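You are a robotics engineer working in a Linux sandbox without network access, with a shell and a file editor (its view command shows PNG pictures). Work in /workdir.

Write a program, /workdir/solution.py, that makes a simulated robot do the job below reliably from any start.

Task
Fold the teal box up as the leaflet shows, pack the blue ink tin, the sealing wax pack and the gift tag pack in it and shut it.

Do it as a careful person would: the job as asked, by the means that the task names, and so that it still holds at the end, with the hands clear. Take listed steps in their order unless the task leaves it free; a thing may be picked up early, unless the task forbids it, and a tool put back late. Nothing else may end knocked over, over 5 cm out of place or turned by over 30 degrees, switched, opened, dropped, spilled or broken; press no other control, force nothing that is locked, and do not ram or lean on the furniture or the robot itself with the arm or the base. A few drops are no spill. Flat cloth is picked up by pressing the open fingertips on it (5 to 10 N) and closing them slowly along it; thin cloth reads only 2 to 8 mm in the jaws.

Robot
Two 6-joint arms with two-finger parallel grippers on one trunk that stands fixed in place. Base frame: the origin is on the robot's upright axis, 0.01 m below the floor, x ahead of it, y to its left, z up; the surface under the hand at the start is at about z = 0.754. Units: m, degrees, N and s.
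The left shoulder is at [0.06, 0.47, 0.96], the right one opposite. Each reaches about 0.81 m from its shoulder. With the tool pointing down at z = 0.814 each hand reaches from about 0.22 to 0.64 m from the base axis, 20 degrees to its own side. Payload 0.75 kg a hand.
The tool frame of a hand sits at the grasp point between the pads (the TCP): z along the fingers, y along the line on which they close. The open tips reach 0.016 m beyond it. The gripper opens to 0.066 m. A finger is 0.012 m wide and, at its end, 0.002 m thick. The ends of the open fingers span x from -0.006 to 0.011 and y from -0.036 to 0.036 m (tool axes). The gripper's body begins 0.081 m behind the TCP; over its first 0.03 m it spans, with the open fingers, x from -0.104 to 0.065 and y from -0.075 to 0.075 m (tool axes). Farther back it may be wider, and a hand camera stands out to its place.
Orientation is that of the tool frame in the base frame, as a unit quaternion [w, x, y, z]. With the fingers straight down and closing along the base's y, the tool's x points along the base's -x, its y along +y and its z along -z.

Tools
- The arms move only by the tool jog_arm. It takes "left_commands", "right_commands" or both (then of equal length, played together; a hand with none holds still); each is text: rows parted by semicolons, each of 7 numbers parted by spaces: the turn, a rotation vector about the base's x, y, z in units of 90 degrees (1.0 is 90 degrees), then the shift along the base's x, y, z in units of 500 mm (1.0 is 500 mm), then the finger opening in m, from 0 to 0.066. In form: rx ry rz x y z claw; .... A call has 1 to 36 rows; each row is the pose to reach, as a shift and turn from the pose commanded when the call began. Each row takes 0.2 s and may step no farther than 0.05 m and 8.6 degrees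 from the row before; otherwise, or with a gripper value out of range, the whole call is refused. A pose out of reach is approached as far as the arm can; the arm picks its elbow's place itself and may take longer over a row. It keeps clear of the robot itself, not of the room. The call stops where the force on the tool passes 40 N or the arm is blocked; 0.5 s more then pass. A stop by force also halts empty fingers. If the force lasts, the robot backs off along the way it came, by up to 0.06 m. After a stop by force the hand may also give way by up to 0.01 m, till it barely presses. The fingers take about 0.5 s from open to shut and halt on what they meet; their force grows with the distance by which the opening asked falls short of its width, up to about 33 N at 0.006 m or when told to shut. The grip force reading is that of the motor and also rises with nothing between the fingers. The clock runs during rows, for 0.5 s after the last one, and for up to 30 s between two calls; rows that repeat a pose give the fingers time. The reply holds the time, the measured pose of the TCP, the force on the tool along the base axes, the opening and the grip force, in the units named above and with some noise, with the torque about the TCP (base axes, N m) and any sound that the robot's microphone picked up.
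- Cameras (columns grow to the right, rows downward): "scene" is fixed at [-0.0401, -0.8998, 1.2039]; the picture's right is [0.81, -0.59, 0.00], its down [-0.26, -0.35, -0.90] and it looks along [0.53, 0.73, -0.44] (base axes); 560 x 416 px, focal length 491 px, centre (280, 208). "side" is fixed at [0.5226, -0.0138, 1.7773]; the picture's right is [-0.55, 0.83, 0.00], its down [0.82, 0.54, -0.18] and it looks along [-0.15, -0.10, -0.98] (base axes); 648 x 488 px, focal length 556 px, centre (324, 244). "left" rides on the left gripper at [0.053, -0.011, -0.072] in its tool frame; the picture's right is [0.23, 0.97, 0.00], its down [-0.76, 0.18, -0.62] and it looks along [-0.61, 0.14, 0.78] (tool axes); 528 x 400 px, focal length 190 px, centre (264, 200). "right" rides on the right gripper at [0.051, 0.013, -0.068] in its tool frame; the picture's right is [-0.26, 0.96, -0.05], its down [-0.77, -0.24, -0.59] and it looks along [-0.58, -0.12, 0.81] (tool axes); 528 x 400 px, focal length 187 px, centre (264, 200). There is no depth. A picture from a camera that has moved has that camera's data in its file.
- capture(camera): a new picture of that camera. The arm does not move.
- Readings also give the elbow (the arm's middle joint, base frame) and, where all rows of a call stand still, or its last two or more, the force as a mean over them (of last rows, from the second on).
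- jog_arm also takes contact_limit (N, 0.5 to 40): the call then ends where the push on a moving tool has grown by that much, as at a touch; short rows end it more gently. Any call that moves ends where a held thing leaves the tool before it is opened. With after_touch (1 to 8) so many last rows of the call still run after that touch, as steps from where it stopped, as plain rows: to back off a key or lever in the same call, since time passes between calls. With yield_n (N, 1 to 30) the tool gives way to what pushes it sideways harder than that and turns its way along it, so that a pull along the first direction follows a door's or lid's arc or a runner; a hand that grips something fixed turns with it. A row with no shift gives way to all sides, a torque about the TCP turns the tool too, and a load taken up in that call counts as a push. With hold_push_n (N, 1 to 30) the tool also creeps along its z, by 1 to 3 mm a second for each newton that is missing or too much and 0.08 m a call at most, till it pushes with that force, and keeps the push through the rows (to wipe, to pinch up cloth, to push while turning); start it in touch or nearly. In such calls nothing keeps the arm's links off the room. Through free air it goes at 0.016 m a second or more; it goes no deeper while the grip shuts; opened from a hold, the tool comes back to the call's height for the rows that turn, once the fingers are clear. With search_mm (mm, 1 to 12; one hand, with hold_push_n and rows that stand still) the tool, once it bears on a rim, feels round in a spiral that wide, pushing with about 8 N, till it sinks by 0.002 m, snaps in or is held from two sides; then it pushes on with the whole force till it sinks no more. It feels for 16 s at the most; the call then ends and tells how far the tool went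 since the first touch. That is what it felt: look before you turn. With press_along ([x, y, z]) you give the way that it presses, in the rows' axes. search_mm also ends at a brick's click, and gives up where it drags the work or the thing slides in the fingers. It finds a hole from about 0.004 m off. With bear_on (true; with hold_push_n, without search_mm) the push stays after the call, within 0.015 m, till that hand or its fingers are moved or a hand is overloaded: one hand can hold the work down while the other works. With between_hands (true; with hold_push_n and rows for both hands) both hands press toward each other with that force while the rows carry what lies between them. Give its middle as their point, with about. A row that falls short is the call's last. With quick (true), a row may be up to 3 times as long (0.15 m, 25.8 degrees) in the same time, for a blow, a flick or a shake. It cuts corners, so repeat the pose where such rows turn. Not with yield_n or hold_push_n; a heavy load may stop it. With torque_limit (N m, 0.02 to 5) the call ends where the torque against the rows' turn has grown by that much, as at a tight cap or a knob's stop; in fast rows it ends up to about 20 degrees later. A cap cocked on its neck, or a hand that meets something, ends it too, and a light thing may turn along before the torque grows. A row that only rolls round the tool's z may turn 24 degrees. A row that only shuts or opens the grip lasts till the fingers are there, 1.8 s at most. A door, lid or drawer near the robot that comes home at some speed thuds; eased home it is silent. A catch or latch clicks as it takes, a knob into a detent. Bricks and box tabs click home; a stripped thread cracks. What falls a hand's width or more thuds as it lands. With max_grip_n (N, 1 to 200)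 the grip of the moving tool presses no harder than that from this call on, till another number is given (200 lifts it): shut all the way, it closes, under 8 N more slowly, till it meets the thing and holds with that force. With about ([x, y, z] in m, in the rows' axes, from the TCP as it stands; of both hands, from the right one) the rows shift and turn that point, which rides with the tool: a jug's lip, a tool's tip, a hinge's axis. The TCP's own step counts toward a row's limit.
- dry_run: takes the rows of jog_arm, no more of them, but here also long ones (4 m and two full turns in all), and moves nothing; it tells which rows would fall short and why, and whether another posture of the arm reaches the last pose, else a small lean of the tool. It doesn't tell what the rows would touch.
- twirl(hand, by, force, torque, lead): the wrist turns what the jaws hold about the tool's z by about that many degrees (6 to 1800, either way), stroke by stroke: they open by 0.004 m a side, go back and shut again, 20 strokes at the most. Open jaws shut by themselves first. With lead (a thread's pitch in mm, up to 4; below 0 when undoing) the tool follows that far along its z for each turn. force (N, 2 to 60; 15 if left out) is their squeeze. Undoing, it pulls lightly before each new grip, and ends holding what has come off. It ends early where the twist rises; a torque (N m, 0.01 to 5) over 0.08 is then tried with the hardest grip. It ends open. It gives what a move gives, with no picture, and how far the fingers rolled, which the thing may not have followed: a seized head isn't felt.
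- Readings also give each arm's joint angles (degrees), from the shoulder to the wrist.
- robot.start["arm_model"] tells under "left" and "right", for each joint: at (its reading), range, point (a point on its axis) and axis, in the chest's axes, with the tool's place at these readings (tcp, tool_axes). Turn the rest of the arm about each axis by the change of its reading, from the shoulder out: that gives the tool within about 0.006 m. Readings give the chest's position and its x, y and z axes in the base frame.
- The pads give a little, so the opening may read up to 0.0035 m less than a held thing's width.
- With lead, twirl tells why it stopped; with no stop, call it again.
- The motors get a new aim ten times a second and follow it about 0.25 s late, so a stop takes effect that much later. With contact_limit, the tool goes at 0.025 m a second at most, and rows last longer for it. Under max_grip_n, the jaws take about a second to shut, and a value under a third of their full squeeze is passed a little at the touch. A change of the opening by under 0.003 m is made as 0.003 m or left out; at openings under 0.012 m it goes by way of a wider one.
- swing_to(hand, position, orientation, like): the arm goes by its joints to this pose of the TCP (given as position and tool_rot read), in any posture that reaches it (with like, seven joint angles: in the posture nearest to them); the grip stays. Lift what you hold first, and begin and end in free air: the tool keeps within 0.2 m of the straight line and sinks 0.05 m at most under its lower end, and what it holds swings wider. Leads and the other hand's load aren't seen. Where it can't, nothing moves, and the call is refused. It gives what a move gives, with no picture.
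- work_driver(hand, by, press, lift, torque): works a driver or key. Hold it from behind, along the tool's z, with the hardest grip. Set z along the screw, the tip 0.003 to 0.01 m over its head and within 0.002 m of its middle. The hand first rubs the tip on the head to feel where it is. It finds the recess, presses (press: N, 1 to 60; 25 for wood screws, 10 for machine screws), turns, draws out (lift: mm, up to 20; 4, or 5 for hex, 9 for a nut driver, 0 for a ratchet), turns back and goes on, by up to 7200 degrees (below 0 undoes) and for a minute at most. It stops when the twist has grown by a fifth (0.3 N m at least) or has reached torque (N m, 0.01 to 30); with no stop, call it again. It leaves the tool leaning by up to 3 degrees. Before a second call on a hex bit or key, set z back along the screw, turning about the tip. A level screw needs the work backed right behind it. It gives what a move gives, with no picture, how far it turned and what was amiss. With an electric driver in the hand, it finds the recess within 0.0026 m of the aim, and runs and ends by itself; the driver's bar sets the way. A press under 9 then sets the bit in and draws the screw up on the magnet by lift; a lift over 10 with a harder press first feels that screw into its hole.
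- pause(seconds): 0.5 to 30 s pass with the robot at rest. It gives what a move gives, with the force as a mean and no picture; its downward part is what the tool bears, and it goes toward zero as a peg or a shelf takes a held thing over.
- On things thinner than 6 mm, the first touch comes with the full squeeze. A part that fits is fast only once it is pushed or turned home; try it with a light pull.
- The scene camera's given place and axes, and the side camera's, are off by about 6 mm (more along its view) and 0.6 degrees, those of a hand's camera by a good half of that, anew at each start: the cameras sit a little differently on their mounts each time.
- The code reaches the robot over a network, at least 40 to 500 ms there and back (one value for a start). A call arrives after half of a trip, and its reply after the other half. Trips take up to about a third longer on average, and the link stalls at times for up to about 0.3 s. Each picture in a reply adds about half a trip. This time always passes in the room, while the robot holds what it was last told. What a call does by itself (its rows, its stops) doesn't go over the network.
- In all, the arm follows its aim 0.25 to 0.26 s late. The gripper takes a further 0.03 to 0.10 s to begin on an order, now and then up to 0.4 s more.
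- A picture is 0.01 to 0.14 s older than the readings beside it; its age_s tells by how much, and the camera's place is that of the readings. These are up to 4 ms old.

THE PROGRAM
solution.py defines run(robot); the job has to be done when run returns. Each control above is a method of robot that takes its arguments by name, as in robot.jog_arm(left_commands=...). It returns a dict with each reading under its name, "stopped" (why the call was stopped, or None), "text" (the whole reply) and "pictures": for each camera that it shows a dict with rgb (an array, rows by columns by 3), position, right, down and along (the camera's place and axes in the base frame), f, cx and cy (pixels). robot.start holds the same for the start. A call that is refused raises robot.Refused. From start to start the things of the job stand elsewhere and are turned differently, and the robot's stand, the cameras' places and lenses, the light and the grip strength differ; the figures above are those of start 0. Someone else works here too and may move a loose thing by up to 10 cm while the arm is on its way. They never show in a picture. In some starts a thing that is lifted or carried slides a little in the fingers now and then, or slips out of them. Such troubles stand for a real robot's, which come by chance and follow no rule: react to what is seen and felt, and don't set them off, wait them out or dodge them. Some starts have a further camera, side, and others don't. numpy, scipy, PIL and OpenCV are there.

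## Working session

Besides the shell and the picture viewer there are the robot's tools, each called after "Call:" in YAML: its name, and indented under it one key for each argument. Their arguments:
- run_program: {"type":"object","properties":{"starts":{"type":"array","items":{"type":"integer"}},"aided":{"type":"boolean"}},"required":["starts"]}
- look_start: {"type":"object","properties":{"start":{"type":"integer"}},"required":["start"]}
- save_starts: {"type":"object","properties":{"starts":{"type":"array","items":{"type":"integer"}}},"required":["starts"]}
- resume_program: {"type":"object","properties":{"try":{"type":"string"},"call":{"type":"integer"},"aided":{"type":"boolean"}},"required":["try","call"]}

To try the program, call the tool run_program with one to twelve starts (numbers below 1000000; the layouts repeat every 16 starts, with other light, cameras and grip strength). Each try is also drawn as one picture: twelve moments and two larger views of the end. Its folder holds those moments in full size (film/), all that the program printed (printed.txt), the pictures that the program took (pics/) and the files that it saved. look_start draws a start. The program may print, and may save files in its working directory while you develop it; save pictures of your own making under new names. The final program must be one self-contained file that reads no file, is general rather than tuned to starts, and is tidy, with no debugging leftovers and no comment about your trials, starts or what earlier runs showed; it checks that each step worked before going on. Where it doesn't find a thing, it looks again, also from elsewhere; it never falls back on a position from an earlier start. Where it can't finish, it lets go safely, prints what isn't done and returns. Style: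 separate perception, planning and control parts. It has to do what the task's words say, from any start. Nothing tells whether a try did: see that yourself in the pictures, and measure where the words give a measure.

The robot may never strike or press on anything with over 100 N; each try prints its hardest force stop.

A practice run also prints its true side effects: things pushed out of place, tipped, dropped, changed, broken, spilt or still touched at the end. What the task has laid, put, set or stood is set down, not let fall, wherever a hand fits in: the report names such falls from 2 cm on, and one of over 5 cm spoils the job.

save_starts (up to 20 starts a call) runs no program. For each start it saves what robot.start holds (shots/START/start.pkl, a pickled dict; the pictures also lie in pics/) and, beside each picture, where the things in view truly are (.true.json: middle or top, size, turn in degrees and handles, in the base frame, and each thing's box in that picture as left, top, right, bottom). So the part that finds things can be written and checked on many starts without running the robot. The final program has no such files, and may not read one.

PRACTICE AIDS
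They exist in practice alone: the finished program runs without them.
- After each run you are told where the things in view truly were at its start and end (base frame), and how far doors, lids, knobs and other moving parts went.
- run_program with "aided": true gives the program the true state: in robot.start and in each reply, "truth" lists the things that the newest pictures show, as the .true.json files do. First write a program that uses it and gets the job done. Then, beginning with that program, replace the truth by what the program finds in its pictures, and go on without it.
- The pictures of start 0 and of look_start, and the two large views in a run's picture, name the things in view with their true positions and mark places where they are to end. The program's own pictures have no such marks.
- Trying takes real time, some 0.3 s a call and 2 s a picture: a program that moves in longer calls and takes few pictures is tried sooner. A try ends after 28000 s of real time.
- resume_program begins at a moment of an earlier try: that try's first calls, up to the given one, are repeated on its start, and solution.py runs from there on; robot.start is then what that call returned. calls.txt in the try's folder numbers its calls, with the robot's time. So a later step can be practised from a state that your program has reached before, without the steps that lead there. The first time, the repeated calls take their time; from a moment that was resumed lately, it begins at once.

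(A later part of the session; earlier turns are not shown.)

```bash
cd /workdir && ls && wc -l src/*.py && cat exp/a.py && cat mk
```

```text
__pycache__
ang.py
drift.py
ed.py
exp
jq.py
last
leaf.py
lib.py
lk
mk
mont.py
moved.py
near.py
old
ov.py
pics
pj.py
pj2.py
py
retrack.py
runs
seg
shots
show.py
solution.py
src
start0
strokes
sum
tmp
  172 src/a_geometry.py
  171 src/b_blank.py
   49 src/b_hand.py
  233 src/c_control.py
  417 src/d_perception.py
  173 src/e_plan.py
  344 src/f_strokes.py
   49 src/g_packing.py
  317 src/h_job.py
 1925 total
VERBOSE={'pack','shut','lock','back wall'}; SNAP={'lock','shut'}; STOP_AFTER='wings'
_fr=front_rolls
def front_rolls(box,hands):
    for p in _fr(box,hands):
        if box.angles['wall top']<20: s=p.script; p.script=s[:9]+[Move(hands.left,s[8].marks[-1].opened(.066),s[8].marks[-1].opened(.066).raised(.08)),Move(hands.right,*s[2].marks[::-1],*s[1].marks)]
        yield p
#!/bin/bash
cd /workdir; cat src/*.py exp/dev.py exp/$1.py > solution.py; python3 -m py_compile solution.py
```

```bash
cd /workdir && cat src/h_job.py
```

```text
# ======================================================================================
# The job
# ======================================================================================

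class Bench:
    """Ties perception, planning and control together: knows where things are, and gets about."""

    def __init__(self, robot):
        self.robot, self.hands = robot, Hands(robot)
        self.eyes = {arm: Eye(arm, robot.start["pictures"][arm.name]) for arm in self.hands.arms}
        self.box, self.room, self.packs = None, None, {}
        self.way_back = []       # the script that returns a held pack to where it lay
        self.doubted = False     # whether the last script was called off for another look

    def tops(self):
        """The height of whatever a travelling hand has to pass over."""
        tops = np.where(Grid.points(0)[..., 0] < TRUNK[0], TRUNK[1], 0)
        return np.max([tops, self.room.tops(), Grid.tops(self.box)], 0) if self.room else tops

    def travel(self, arm, mark=None):
        mark = mark or Mark(pose(DOWN, (0.3, 0.4 * arm.side, 1.0)))
        if gap(arm.goal.tip, mark.tip) > (1e-4, 0):
            self.hands.follow(arm, route(arm, mark, self.tops()), FAST)
            if gap(arm.tip, mark.tip)[0] > 0.005:
                self.hands.set_command(arm, arm.command)

    def play(self, *moves):
        for move in moves:
            if isinstance(move, Travel):
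                self.travel(move.arm, *move.marks)
            else:
                self.hands.run(move)

    def perform(self, plan):
        """Play a script if a last look shows the box in its place; tell whether it ran through."""
        try:
            self.play(Travel(self.hands.other(plan.arm)), plan.script[0])
            self.doubted = not self.doubted and not self.glimpse(self.picture(plan.arm))
            if not self.doubted:
                self.play(*plan.script[1:])
                return True
        except Stopped:
            self.let_go()
        return False

    def let_go(self):
        """Put back what is held, open both hands, draw them out of the work and park them."""
        with suppress(Stopped):
            if any(arm.load for arm in self.hands.arms):
                self.play(*self.way_back)
        arms = sorted(self.hands.arms, key=lambda arm: -arm.tip[2, 3])
        for arm in arms:
            with suppress(Stopped):
                here, arm.load = Mark(arm.tip), None
                if arm.tip[2, 3] < 0.99:
                    back = Mark(here.tip @ shift(-0.03 * EZ)).raised(0.04)
                    self.hands.follow(arm, [here, Mark(within_reach(arm, back.tip))], WORK)
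        for arm in arms:
            with suppress(Stopped):
                self.travel(arm)

    def picture(self, arm):
        return self.eyes[arm].view(self.robot.capture(camera=arm.name)["pictures"][arm.name])

    def pictures(self, arm, marks):
        views = []
        for mark in marks:
            with suppress(Stopped):
                self.travel(self.hands.other(arm))
                self.travel(arm, mark)
            views.append(self.picture(arm))
        return views

    def overview(self):
        """Pictures of the whole working area from high above."""
        return [view for arm in self.hands.arms for view in self.pictures(arm, [
            Mark(within_reach(arm, pose(turn(EZ, 60 * arm.side) @ DOWN, (x, y * arm.side, 1.03))))
            for x, y in ((0.33, 0.08), (0.42, 0.2), (0.4, 0.36))])]

    def survey(self):
        """Find the blank, calibrate both arms on it, and map the table."""
        for arm in self.hands.arms:
            self.hands.settle(arm)
        for arm in sorted(self.hands.arms, key=lambda arm: -abs(arm.tip[1, 3])):
            self.travel(arm)
        flat = Box(shift(0.745 * EZ))
        rough = spot_box([View(picture) for picture in self.robot.start["pictures"].values()], flat)
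        for _ in range(3):
            if rough:
                tour = [(arm, list(survey_poses(arm, rough.frame))) for arm in self.hands.arms]
                tour.append((tour[0][0], tour[0][1][:1]))     # shows that the blank has lain still
                views = [view for leg in tour for view in self.pictures(*leg)]
                self.box, met = calibrate(list(self.eyes.values()), views, rough)
                if np.median(met) > 0.45 and min(met[0], met[-1]) > 0.3:
                    break
            rough = spot_box(self.overview(), flat)
        else:
            raise Unfinished("the flat box was not found")
        self.room = Room(views, self.box)
        for name in PACKS:
            self.note(name, spot_pack(views, name, self.room))

    def note(self, name, pack):
        self.packs[name] = pack
        self.room.note(filter(None, self.packs.values()))

    def find(self, name):
        """Look closely where the pack was last seen; if it isn't there, look around."""
        for _ in range(5):
            last, rough = self.packs[name], None
            if last:
                views = self.pictures(*viewpoints(self.hands.arms, self.room, last.frame, 0.2, 0.04))
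                rough = spot_pack(views, name, self.room)
            if rough and gap(rough.frame, last.frame)[0] < 0.03:
                pack, met = measure_pack(views, rough)
                if met > 0.5:
                    self.note(name, pack)
                    return pack
            self.note(name, rough or spot_pack(self.overview(), name, self.room))
        raise Unfinished(f"the {name} was not found")

    def look(self, arms, frame, guesses=({},), height=0.2):
        """See where the box is now, from over a place on it; guesses as for track."""
        local = inverse(self.box.frame) @ frame
        for attempt, needed in enumerate((0.56, 0.5, 0.42)):
            if attempt == 2:
                self.box = track(self.overview(), self.box, guesses, anywhere=True)[0]
            views = self.pictures(*viewpoints(arms, self.room, self.box.frame @ local,
                                              height + 0.04 * attempt, 0.08))
            seen, met = track(views, self.box, guesses)
            if met > needed:
                self.box = seen
                return
        raise Unfinished("the box can't be made out")

    def glimpse(self, view):
        """The box as one close picture shows it, or None if it isn't about where it was."""
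        seen, met = track([view], self.box, [{}])
        below = view.on_level(view.centre[None], self.room.z)
        moved = np.linalg.norm(apply(seen.frame @ inverse(self.box.frame), below) - below)
        return seen if met > 0.25 and moved < 0.012 else None

    def look_at(self, arm, name, low, high):
        self.look([arm], self.box.crease(name), sweep(name, low, high))

    def arrange(self, plans):
        """The best plan for a step; plans(box, hands) lists them. Slides the box where needed."""
        for _ in range(3):
            plan, move, room = choose(list(plans(self.box, self.hands)), self.room,
                                      displacements(self.box, self.room))
            if np.allclose(move, np.eye(4)):
                break
            slide = choose(list(slides(self.box, self.hands, move)), self.room)[0]
            if self.perform(slide):
                self.box = self.box.moved(move @ self.box.frame)
            self.look([plan.arm], self.box.frame)
        else:
            plan, _, room = choose(list(plans(self.box, self.hands)), self.room)
        if room < -0.015:
            raise Unfinished("the hands have no room for it")
        return plan


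class Job(Bench):
    """The steps. Each is repeated until the cameras show that it has worked."""

    def steps(self):
        ears = [f"{side} {end} ear" for end in ("back", "front") for side in SIDES]
        return [("find the box", self.survey),
                ("fold the sides up", self.fold_sides),
                *[(f"fold the {ear} in", partial(self.fold_ear, ear)) for ear in ears],
                ("start the front wall", self.start_front),
                ("lock the front wall", self.lock_front),
                ("fold the lid's wings", self.fold_wings),
                ("fold the lid's flap", partial(self.fold, "lid flap", 42, 98)),
                ("fold the back wall up", self.raise_back),
                *[(f"pack the {name}", partial(self.pack, name)) for name in PACKS],
                ("shut the lid", self.shut)]

    def until(self, name, goal, tries):
        """Counts the attempts at a crease until it rests at that angle."""
        for attempt in range(tries):
            if self.box.angles[name] >= goal:
                return
            yield attempt
        if self.box.angles[name] < goal - 6:
            raise Unfinished(f"the {name} doesn't stay folded")

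    def fold(self, name, goal, last):
        for _ in self.until(name, goal, 14):
            plan = self.arrange(partial(folds, name=name, last=last))
            before = self.box.angles[name]
            self.perform(plan)
            self.box = self.box.folded({name: min(before + 28, goal + 5)})
            self.look_at(plan.arm, name, before - 6, min(before + 48, goal + 18))

    def fold_sides(self):
        def ease(name):
            return choose(list(folds(self.box, self.hands, name, 150)), self.room)[2]
        for name in sorted((side + " side" for side in SIDES), key=ease, reverse=True):
            self.fold(name, 84, 150)

    def fold_wings(self):
        for side in SIDES:
            self.fold(side + " wing", 88, 161)

    def fold_ear(self, name):
        for _ in self.until(name, 76, 6):
            plan = self.arrange(partial(ear_twists, name=name))
            self.perform(plan)
            corner = self.box.frame @ shift(PANELS[name].crease[:3, 3] * (0.6, 0.8, 0))
            self.look([plan.arm], corner @ pose(turn(EZ, 90)), sweep(name, -12, 108))

    def start_front(self):
        for _ in self.until("front wall", 18, 6):
            self.perform(self.arrange(rocks))
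            self.look_at(self.hands.left, "front wall", -3, 42)

    def lock_front(self):
        locked = {name: 90 for name in self.box.angles
                  if name.endswith(("side", "ear")) or name in FRONT}
        sprung = [dict(zip(FRONT, (wall, *roll))) for wall in range(24, 70, 5)
                  for roll in ((50, 60), (33, 70), (45, 30), (40, 0), (20, 0), (0, 0))]
        stood, self.hands.clicked = 0, False
        for _ in range(7):
            self.perform(self.arrange(front_rolls))
            self.look(self.hands.arms, self.box.crease("front wall") @ pose(turn(EZ, 60)),
                      sprung + [locked])
            if self.box.angles["front wall"] >= 80:
                self.box, stood = self.box.folded(locked), stood + 1
                if self.hands.clicked or stood == 3:
                    return
        raise Unfinished("the front wall's tabs don't click home")

    def look_at_lid(self, *states):
        """Each state holds angles of the back wall, lid and flap. The hand avoids the first."""
        guesses = [dict(zip(BACK, angles)) for angles in states]
        self.box = self.box.folded(guesses[0])
        self.look([self.hands.right], self.box.frame @ shift(-0.06 * EY), guesses, 0.35)

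    def raise_back(self):
        for _ in self.until("back wall", 30, 6):
            self.perform(self.arrange(back_raisings))
            self.look_at_lid(*product(range(48, -1, -4), [0], (25, 45)))

    def pack(self, name):
        for _ in range(6):
            pack = self.find(name)
            if in_place(self.box, pack):
                return
            plan = self.arrange(partial(packings, room=self.room, pack=pack))
            try:
                self.pick(plan, pack)
                self.place(plan)
            except Stopped as trouble:
                if isinstance(trouble, Slipped):
                    self.note(name, pack.moved(level_pose(*plan.arm.tip[:2, 3], self.room.z, 0)))
                self.let_go()
                self.look([self.hands.right], self.box.frame)
        raise Unfinished(f"the {name} doesn't lie in its place")

    def pick(self, plan, pack):
        arm = plan.arm
        self.play(Travel(self.hands.other(arm)), Travel(arm, plan.grasp(pack)[0]))
        seen, met = measure_pack([self.picture(arm)], pack, size_known=True)
        if met < 0.25 or gap(seen.frame, pack.frame)[0] > 0.01:
            raise Stopped("the pack has been moved")
        over, around = plan.grasp(seen)
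        self.play(Move(arm, over.toward(around, 0.5).opened(around.width), around))
        arm.load = pack.moved(inverse(around.tip) @ seen.frame)
        self.way_back = setting_down(arm, over, around)
        self.play(Move(arm, around.opened(0), around.opened(0), speed=FAST, hold=0.5))
        if abs(arm.opening - pack.size[1]) > 0.008:
            arm.load = None
            raise Stopped("the fingers have missed the pack")
        self.play(Move(arm, over.toward(around, 0.4).opened(0)))

    def place(self, plan):
        """Over the box, see where it is and how the pack sits in the fingers; then set it down."""
        arm = plan.arm
        self.play(plan.script[0])
        view, held = self.picture(arm), arm.load.moved(arm.tip @ arm.load.frame)
        seen, met = measure_pack([view], held, size_known=True)
        view.hide(seen)
        view.seek(view.teal, view.eye.table, view.eye.card)
        box = self.glimpse(view)
        self.doubted = not self.doubted and not box
        if self.doubted:
            raise Stopped("the box has been moved")
        self.box = box or self.box
        self.play(*plan.placing(self.box, (inverse(held.frame) @ seen.frame)[0, 3] * (met > 0.4)))
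        self.note(held.name, held.moved(self.box.frame @ PACKS[held.name].slot))

    def shut(self):
        for attempt in range(8):
            tucked = self.box.angles["back wall"] > 75
            last = min(104 + 2 * attempt, 110)
            self.perform(self.arrange(lid_presses if tucked else partial(tucks, last=last)))
            self.look_at_lid((47, 33, 48), (42, 0, 45), *product([88], range(76, 94, 3), [92]),
                             *product((44, 52), range(24, 65, 8), (20, 45, 65)))
            if tucked and self.box.angles["back wall"] + self.box.angles["lid"] > 174:
                return
        raise Unfinished("the lid doesn't stay shut")


def run(robot):
    job = Job(robot)
    steps = job.steps()
    try:
        while steps:
            steps[0][1]()
            del steps[0]
    except (Unfinished, Stopped, robot.Refused) as trouble:
        print(f"Stopped: {trouble}. Not done: {'; '.join(name for name, _ in steps)}.")
    job.let_go()
```

```bash
cd /workdir && cat src/f_strokes.py src/g_packing.py
```

```text
# ======================================================================================
# Planning: the strokes that fold the box (millimetres)
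# ======================================================================================

SIDES = {"far": 1, "near": -1}


def stance(box, place, yaw, lean=0.0, width=0.0, press=0.0, sideways=0.0):
    """Fingertips at a place in the box frame. The hand leans to the front, and to the far side."""
    axes = turn(EX, -lean) @ turn(EY, sideways) @ turn(EZ, yaw) @ DOWN
    return Mark(box.frame @ pose(axes, vec(*place) * MM), width * MM, press)


def on_panel(box, name, x, y, z=CARD / 2):
    """Where a point of the flat blank now is, in the box frame."""
    return apply(inverse(box.frame) @ box.place[name], vec(x, y, z) * MM) / MM


class Hold:
    """A hand's way in to holding the card, and the same way out."""

    def __init__(self, arm, *marks):
        self.mark = marks[-1]
        self.approach, self.take = Travel(arm, marks[0]), Move(arm, *marks[1:], speed=BRISK)
        self.release = Move(arm, *marks[-2::-1], speed=BRISK)
        self.begin, self.end = [self.approach, self.take], [self.release, Travel(arm)]


def pin(box, arm, x, y, yaw, lean, width=50, press=20):
    """Both fingertips bear down on flat card."""
    down = stance(box, (x, y, CARD + 5 * abs(np.sin(np.radians(lean)))), yaw, lean, width)
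    return Hold(arm, down.raised(0.07), down.raised(0.004), down, down.pressed(press))


def wall_grip(box, arm, side, y, yaw, lean=0):
    """The fingers hold a side wall by its faces."""
    around = stance(box, on_panel(box, side + " side", 126 * SIDES[side], y), yaw, lean, 30)
    return Hold(arm, around.raised(0.045), around, around.opened(0))


def slides(box, hands, displacement):
    """Ways to move the box over the table: by a raised side wall, else under the fingertips."""
    moved = box.moved(displacement @ box.frame)

    def carried(cost, hold, arm, *how):
        here, there = hold(box, arm, *how), hold(moved, arm, *how)
        way = [here.mark.toward(there.mark, k / 6) for k in range(1, 7)]
        return Plan([*here.begin, Move(arm, *way), there.release], cost)

    for arm, yaw, lean in product(hands.arms, (90, -90), (0, 30)):
        for side in SIDES:
            if box.angles[side + " side"] > 70:
                yield carried(1e-4 * lean, wall_grip, arm, side, 0, yaw, lean * arm.side)
        yield carried(0.022 + 1e-4 * lean, pin, arm, 0, -30, yaw, lean * arm.side, 66, 6)


class Fold:
    """One hand's strokes at a crease whose parent panel lies on the table.

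    The inner fingertip pins the parent, `inset` from the crease. The hand tilts inward about it,
    and the outer finger carries the panel round. The card springs back by about half, so each
    stroke starts with the inner fingertip farther in and goes farther round.
    """

    PRESS = 20.0
    MAX_TILT = 48.0

    def __init__(self, box, name, arm, along, flipped):
        self.frame = box.crease(name) @ shift(along * MM * EY)
        self.depth, self.angle, self.arm = PANELS[name].depth, box.angles[name], arm
        self.roll = turn(EZ, 180 * flipped)

    def mark(self, inset, tilt, width, press=PRESS, lift=0.0, squeeze=0.0):
        axes = turn(EY, -tilt) @ turn(EZ, 90) @ DOWN
        height = CARD / 2 + lift + 2 * np.sin(np.radians(max(tilt, 0)))
        middle = vec(-inset, 0, height) - axes[:, 1] * width / 2
        return Mark(self.frame @ pose(axes @ self.roll, middle * MM), (width - squeeze) * MM, press)

    def outer_face(self, inset, angle, radius):
        """A point of the panel's outer face, as seen from the inner fingertip."""
        return polar(radius, angle) + polar(CARD / 2, angle - 90) + vec(inset, -CARD / 2)

    def span(self, inset):
        return self.outer_face(inset, self.angle, self.depth)[0]

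    def carry_edge(self, inset, last, tilt=0.0):
        """(tilt, width) pairs that keep the panel's edge on one spot of the outer finger."""
        spot = self.outer_face(inset, self.angle, self.depth) @ polar(1, tilt + 90)
        for angle in np.linspace(self.angle, last, int((last - self.angle) / 7) + 2):
            edge = self.outer_face(inset, angle, self.depth)
            tilt = bearing(edge) - np.degrees(np.arcsin(min(1, spot / np.linalg.norm(edge))))
            tilt = min(tilt, self.MAX_TILT)
            yield tilt, edge @ polar(1, tilt) - 0.09 * edge @ polar(1, tilt + 90)

    def carry_face(self, inset, last):
        """(tilt, width) pairs that keep the outer fingertip on one spot of the panel's face."""
        for angle in np.linspace(85, last, 8):
            spot = self.outer_face(inset, angle, 0.63 * self.depth) - vec(0, 1)
            yield bearing(spot), np.linalg.norm(spot)

    def stroke(self, last):
        if self.angle < 20:
            return self.pinch()
        return self.by_edge(min(last, 120, self.angle + 75)) if self.angle < 55 else self.by_face(last)

    def pinch(self):
        """The flat panel is lifted by friction: its cut edge is squeezed while the hand tilts."""
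        inset = min(14, 63 - self.depth)
        span = self.span(inset)
        tilt = -np.degrees(2.9 / span)
        arc = list(self.carry_edge(inset, self.angle + 52, tilt))
        up = [self.mark(inset, t, w - min(t / 8, 4), 26 - t / 6, squeeze=9) for t, w in arc[2:]]
        back = [self.mark(inset, arc[-1][0], arc[-1][1] + 6, 10),
                self.mark(inset, arc[-1][0] - 20, 66, 10)]
        return [*self.enter(inset, tilt, min(66, span + 5)),
                Move(self.arm, self.mark(inset, tilt, span, squeeze=8),
                     self.mark(inset, tilt + 4, span, 26, squeeze=8), speed=(0.004, 0.55), grip=6),
                Move(self.arm, self.mark(inset, tilt + 6, span, 26, squeeze=12), speed=SLOW, grip=14),
                Move(self.arm, *up, speed=(0.01, 4), grip=14), self.leave(inset, back)]

    def by_edge(self, last):
        inset = min(24, 63 - self.span(0))
        path = [self.mark(inset, *pair) for pair in self.carry_edge(inset, last)]
        return [*self.enter(inset, 0, min(66, self.span(inset) + 6)),
                Move(self.arm, *path, speed=BRISK), self.leave(inset, path[:3:-1])]

    def by_face(self, last):
        inset = min(self.depth - 4, 68 - self.span(0))
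        path = [self.mark(inset, *pair)
                for pair in ((15, min(66, inset + 24)), *self.carry_face(inset, last))]
        return [*self.enter(inset, 0, 66), Move(self.arm, *path, speed=BRISK, hold=10),
                self.leave(inset, path[::-1])]

    def enter(self, inset, tilt, width):
        top = self.depth * np.sin(np.radians(min(self.angle, 90))) + 12
        first = min(inset, width - self.span(0) - 4)
        return [Travel(self.arm, self.mark(first, tilt, width, 0, top)),
                Move(self.arm, self.mark(first, tilt, width, 0, max(top - 20, 4)),
                     self.mark((first + inset) / 2, tilt, width, 0, 2),
                     self.mark(inset, tilt, width, 0), self.mark(inset, tilt, width))]

    def leave(self, inset, back):
        return Move(self.arm, *back, self.mark(inset, 0, 66, 5), self.mark(inset, 0, 66, 0),
                    self.mark(inset, 0, 66, 0, 8), self.mark(15, 0, 66, 0, self.depth + 12),
                    speed=BRISK)


def folds(box, hands, name, last):
    places = (0, 25, -25, 52, -52) if name.endswith("side") else (0, 22, -22)
    for arm, along, flipped in product(hands.arms, places, (0, 1)):
        yield Plan(Fold(box, name, arm, along, flipped).stroke(last), 1e-4 * abs(along))


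def ear_twists(box, hands, name):
    """One hand pins the blank; the other takes an ear by its faces and turns it far in."""
    side, end, _ = name.split()
    s, (e, last, hold) = SIDES[side], {"front": (1, 142, 15), "back": (-1, 155, 8)}[end]
    wall, first = side + " side", box.angles[name]
    places = {angle: on_panel(box.folded({name: angle, wall: 86}), name, 124 * s, 114 * e)
              for angle in np.linspace(first, last, 19)}
    for arm, yaw in product(hands.arms, (90, -90)):
        around = stance(box, on_panel(box, name, 124 * s, 114 * e), yaw + s * e * first, width=30)
        grip = Hold(arm, around.raised(0.045), around, around.opened(0))
        arc = {angle: stance(box, place, yaw + s * e * angle) for angle, place in places.items()}
        back = [mark for angle, mark in arc.items() if angle > 88][::-1]
        free = back[-1].opened(0.025)
        helper = hands.other(arm)
        for x, pin_yaw, lean in product((0, -50 * s), (90, -90), (30, 42)):
            held = pin(box, helper, x, 172 * helper.side, pin_yaw, lean * helper.side)
            yield Plan([grip.approach, *held.begin, grip.take,
                        Move(arm, *arc.values(), speed=(0.01, 9), hold=hold),
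                        Move(arm, *back, free, free.raised(0.045), speed=(0.012, 9)), *held.end],
                       4e-5 * abs(x) + 1e-4 * lean)


def rocks(box, hands):
    """The front panels are pinned and the rest is tipped up, which breaks the crease between."""
    hinge = box.frame @ shift(PANELS["front wall"].crease[:3, 3])
    for side, yaw, x, pin_yaw, lean in product(SIDES, (90, -90), (0, 30), (90, -90), (28, 42)):
        grip = wall_grip(box, hands.right, side, -25, yaw)
        held = pin(box, hands.left, -x * SIDES[side], 112, pin_yaw, lean, press=18)
        arc = [Mark(pose(turn(hinge[:3, 0], -angle / 2) @ grip.mark.tip[:3, :3],
                         (hinge @ pose(turn(EX, -angle)) @ inverse(hinge) @ grip.mark.tip)[:3, 3]), 0)
               for angle in np.linspace(0, 54, 7)]
        yield Plan([grip.approach, *held.begin, grip.take, Move(hands.right, *arc, hold=6),
                    Move(hands.right, *arc[:2:-1]), *held.end, Move(hands.right, *arc[2::-1]),
                    grip.release], 0.006 * (side == "far") + 1e-4 * (x + lean))


class FrontRoll:
    """The left hand raises the front wall, rolls its upper panels over and holds them together.

    The right hand pins the floor at first; then it bears on the wall's top to drive the tabs home.
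    """

    HINGE = PANELS["front wall"].crease[1:3, 3] / MM
    LEAN = 43

    def __init__(self, box, hands, yaw, sideways):
        self.box, self.hands, self.yaw, self.sideways = box, hands, yaw, sideways
        self.creased = box.angles["wall top"] + box.angles["inner wall"] > 20

    def spot(self, wall, roll, along):
        """(y, z) on the inner wall's outer face, given the front wall's angle and the roll."""
        return (self.HINGE + polar(PANELS["front wall"].depth, wall)
                + polar(PANELS["wall top"].depth, wall + min(roll, 80))
                + polar(along, wall + roll) + polar(CARD / 2, wall + roll - 90))

    def middle(self, place, lean, width):
        return stance(self.box, (-50, *place), self.yaw, lean, width,
                      sideways=self.sideways * (1 - lean / self.LEAN))

    def inner_tip(self, place, lean, width):
        return self.middle(place + polar(width / 2, -lean), lean, width)

    def astride(self, wall, roll, slack=0):
        """The inner fingertip near the inner wall's edge, the outer one outside the front wall."""
        inner, outward = self.spot(wall, roll, 42), polar(1, wall - 90)
        lean = np.clip(135 - 0.55 * (wall + roll), 4, self.LEAN)
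        loose = max(0, 95 - roll)
        if self.creased and roll > 55:      # only the outer finger can raise the wall then
            lean, loose = min(lean, 78 - 0.7 * wall), 0
        across = ((self.HINGE - inner) @ outward + CARD / 2) / (polar(1, -lean) @ outward)
        return self.inner_tip(inner - polar(slack / 2, -lean), lean, min(66, across + slack + loose))

    def rolled(self, roll):
        wall = np.interp(roll, (0, 50, 95, 128, 152), (94, 93, 87, 86, 88))
        return self.astride(wall, roll).pressed(4 * np.sin(np.radians(roll)))

    def lift(self, wall, roll):
        """The way in, till the front wall nearly stands."""
        if self.creased:
            around = self.astride(wall, roll, 18)
            return [Mark(around.tip @ shift(-0.04 * EZ)), around,
                    *[self.astride(angle, roll - 12) for angle in np.linspace(wall, 94, 6)]]
        walls = np.linspace(min(wall, 60), 68, 6)
        under = [self.spot(angle, 0, 47) - polar(21, 68) + (2, 0) for angle in walls]
        return [*[self.inner_tip(under[0] + away, 35, 4) for away in ((35, 55), (15, 3))],
                *[self.inner_tip(place, min(self.LEAN, 35 + (angle - wall) / 2), 4)
                  for angle, place in zip(walls, under)],
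                self.inner_tip(self.spot(72, 0, 39), self.LEAN, 66)]

    def script(self, sideways):
        (left, right), angles = self.hands.arms, self.box.angles
        roll = angles["wall top"] + angles["inner wall"]
        held = pin(self.box, right, 0, -25, -90, -28, 10, 22)
        first, *lift = self.lift(angles["front wall"], roll)
        bend = map(self.rolled, np.linspace(roll, max(roll + 10, 100), 11))
        wide, low = self.middle((66, CARD), 4, 34), self.middle((78.2, 7), 3, 0)
        back, ahead = self.middle((79, 6), -2, 0), self.middle((80.5, 9), 10, 0)
        prise = [Move(left, back.opened(0.01), back), Move(left, ahead, speed=SLOW, hold=2)]
        ready, over, top = (stance(self.box, (66, y, z), -90, sideways=sideways)
                            for y, z in ((0, 90), (76, 80), (76, 58)))
        return [Travel(left, first), *held.begin, Move(left, *lift), Move(left, *bend),
                *[Move(left, self.rolled(angle - 7), self.rolled(angle))
                  for angle in (114, 128, 141, 152) if angle > roll + 10],
                Move(left, wide, wide.pressed(12)), Move(left, wide.pressed(3)), *prise,
                Move(left, ahead.opened(0.022), back.opened(0.022)), *prise, Move(left, low),
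                held.release, Move(right, ready, over, speed=BRISK),
                Move(right, top, top.pressed(25)),
                *[Move(left, low.pressed(8), grip=grip) for grip in (13, 9, 6)],
                Move(left, low.opened(0.025), speed=SLOW, hold=3),
                Move(right, top, over, ready, speed=BRISK),
                Move(left, low.opened(0.06), low.opened(0.06).raised(0.07), speed=BRISK)]


def front_rolls(box, hands):
    for yaw, left, right in product((0, 180), (0, -12, -24), (8, 22, 30)):
        yield Plan(FrontRoll(box, hands, yaw, left).script(right), 2e-4 * (right - left))


def steady(box, arm, side):
    """A hand that leans out of the lid's way holds a side wall down."""
    marks = [stance(box, (94.5 * SIDES[side], y, z), -90, 42, 22)
             for y, z in ((130, 78), (68, 66), (45, 32))]
    return Hold(arm, *marks, marks[-1].opened(0), marks[-1].opened(0).pressed(8))


def back_raisings(box, hands):
    """The right hand takes the lid by its flap and swings it up, and the back wall with it."""
    def mark(wall, lid, yaw, width=0, out=0):
        raised = box.folded({"back wall": wall, "lid": lid})
        lean = box.angles["lid flap"] - 90 + 0.85 * wall
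        return stance(box, on_panel(raised, "lid flap", 0, -310 - out), yaw, lean, width)

    first, lid = box.angles["back wall"], box.angles["lid"]
    for side, yaw in product(SIDES, (0, 180)):
        held = steady(box, hands.left, side)
        grip = Hold(hands.right, mark(first, lid, yaw, 30, 45), mark(first, lid, yaw, 30),
                    mark(first, lid, yaw))
        up = [mark(wall, min(10, (wall - first) / 2), yaw) for wall in np.linspace(first, 90, 10)]
        down = [mark(wall, (wall - 45) / 5, yaw) for wall in (80, 68, 56, 45)]
        yield Plan([grip.approach, *held.begin, grip.take,
                    Move(hands.right, *up, speed=(0.015, 5), hold=12),
                    Move(hands.right, *down, mark(45, 0, yaw, 30), mark(45, 0, yaw, 30, 45),
                         speed=(0.015, 5)), *held.end])


def lid_push(box, along, wall, lid, off=2):
    """Both fingertips on the outside of the lid, or farther along on its flap."""
    raised = box.folded({"back wall": wall, "lid": lid})
    place = on_panel(raised, "lid" if along < 153 else "lid flap", 0, -135.2 - along, -off)
    return stance(box, place, -90, 0.3 * max(wall + lid - 90, 0) - 50, 56)


def tucks(box, hands, last):
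    """The right hand pushes the lid over, and the left one tucks its flap in; each backs the other.

    The lower finger bends the flap to the last angle while the upper one keeps the lid down.
    """
    def tuck(yaw, lid, flap, lean, away=(0, 0)):
        raised = box.folded({"back wall": 90, "lid": lid, "lid flap": flap})
        lower = on_panel(raised, "lid flap", 0, -317, 0)[1:] + away
        return stance(box, (0, *(lower - polar(17.5, -lean))), yaw, lean, 35)

    def backing(arm, *places):
        return [stance(box, (0, y, z), -90, 45 * arm.side, 56) for y, z in places]

    (left, right), (wall, lid, flap) = hands.arms, map(box.angles.get, BACK)
    push, upright = partial(lid_push, box, 166 if lid < 15 else 125), min(50, 2 * lid)
    swing = [push(*angles) for angles in (*np.linspace((wall, lid), (90, upright), 7),
                                          *np.linspace((91, upright), (91, 60), 7))]
    before = Hold(left, *backing(left, (150, 85), (105, 44), (87, 44)))
    for finger in (partial(tuck, yaw) for yaw in (0, 180)):
        bend = [finger(*angles, 45) for angles in np.linspace((64, flap + 10), (69, last), 7)]
        yield Plan([Travel(right, push(wall, lid, 45).raised(0.05)), *before.begin,
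                    Move(right, push(wall, lid, 30), *swing, speed=BRISK), before.release,
                    Travel(left, finger(55, flap, 60, (60, 0))),
                    Move(left, *[finger(lid, flap + 5, 60) for lid in (55, 59, 63)]),
                    Move(right, push(91, 50), *backing(right, (-50, 135), (-115, 75)), speed=BRISK),
                    Move(right, *backing(right, (-110, 42), (-81, 42))),
                    Move(left, *bend[:4]), Move(left, *bend[4:]), Move(left, finger(78.5, last, 45)),
                    Move(left, finger(78.5, last, 45, (6, 1)), finger(78.5, last, 45, (80, 45))),
                    Move(right, *backing(right, (-125, 42), (-210, 110)), speed=BRISK), Travel(left)])


def lid_presses(box, hands):
    """One fingertip presses the lid down until the other one lands on the front wall."""
    for arm, yaw, sideways in product(hands.arms, (0, 180), (0, -20)):
        flush = stance(box, (0, 62, 56), yaw, 0, 31, sideways=sideways)
        yield Plan([Travel(arm, flush.raised(0.06)), Move(arm, flush, flush.pressed(9), hold=12),
                    Move(arm, flush, flush.raised(0.06))], 2e-4 * abs(sideways))


# ======================================================================================
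# Planning: packing
# ======================================================================================

def setting_down(arm, over, free):
    return [Travel(arm, over.opened(0)), Move(arm, free.opened(0)), Release(arm, free),
            Move(arm, over.opened(free.width), speed=BRISK)]


class Packing(Plan):
    """One way to take a pack by its long sides and to set it down in its place in the box."""

    def __init__(self, box, room, pack, arm, flip, lean, way_round):
        self.arm, self.flip, self.lean, self.width = arm, flip, lean, pack.size[1]
        kind = PACKS[pack.name]
        self.slot = kind.slot @ pose(turn(EX, -kind.heel) @ turn(EZ, way_round),
                                     polar(self.width / 2, kind.heel)[1] * EZ)
        limit = leeway(arm, stacked(self.grasp(pack)), room, low_things=False).min()
        super().__init__(self.placing(box), 1e-4 * abs(lean) + 0.005 * (arm.side < 0),
                         min(limit, AMPLE))

    def around(self, frame, lean, slack):
        axes = turn(EY, lean) @ turn(EZ, self.flip) @ DOWN
        return Mark(frame @ pose(axes, 7 * MM * EZ), min(OPEN, self.width + slack))

    def grasp(self, pack):
        """The open hand over the pack, and round it."""
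        around = self.around(pack.frame, self.lean, 0.012)
        return Mark(within_reach(self.arm, around.raised(0.05).tip)), around

    def placing(self, box, slid=0.0):
        """slid is how far the pack sits off the fingers' middle, along its length."""
        frame = box.frame @ self.slot @ shift(vec(-slid, 0, -MM))
        free = self.around(frame, np.clip(self.lean, -24, 24), 0.007)
        return setting_down(self.arm, free.raised(0.068), free)


def packings(box, hands, room, pack):
    for how in product(hands.arms, (0, 180), (0, 12, -12, 24, -24, 36, -36), (0, 180)):
        yield Packing(box, room, pack, *how)


def in_place(box, pack):
    """Whether the pack lies on the floor, clear of the other places and of the lid's wings."""
    kind = PACKS[pack.name]
    local = apply(inverse(box.frame @ kind.slot), pack.points)
    return (np.abs(local) < kind.size * (0.5, 0.5, 1) + 0.011).all()
```

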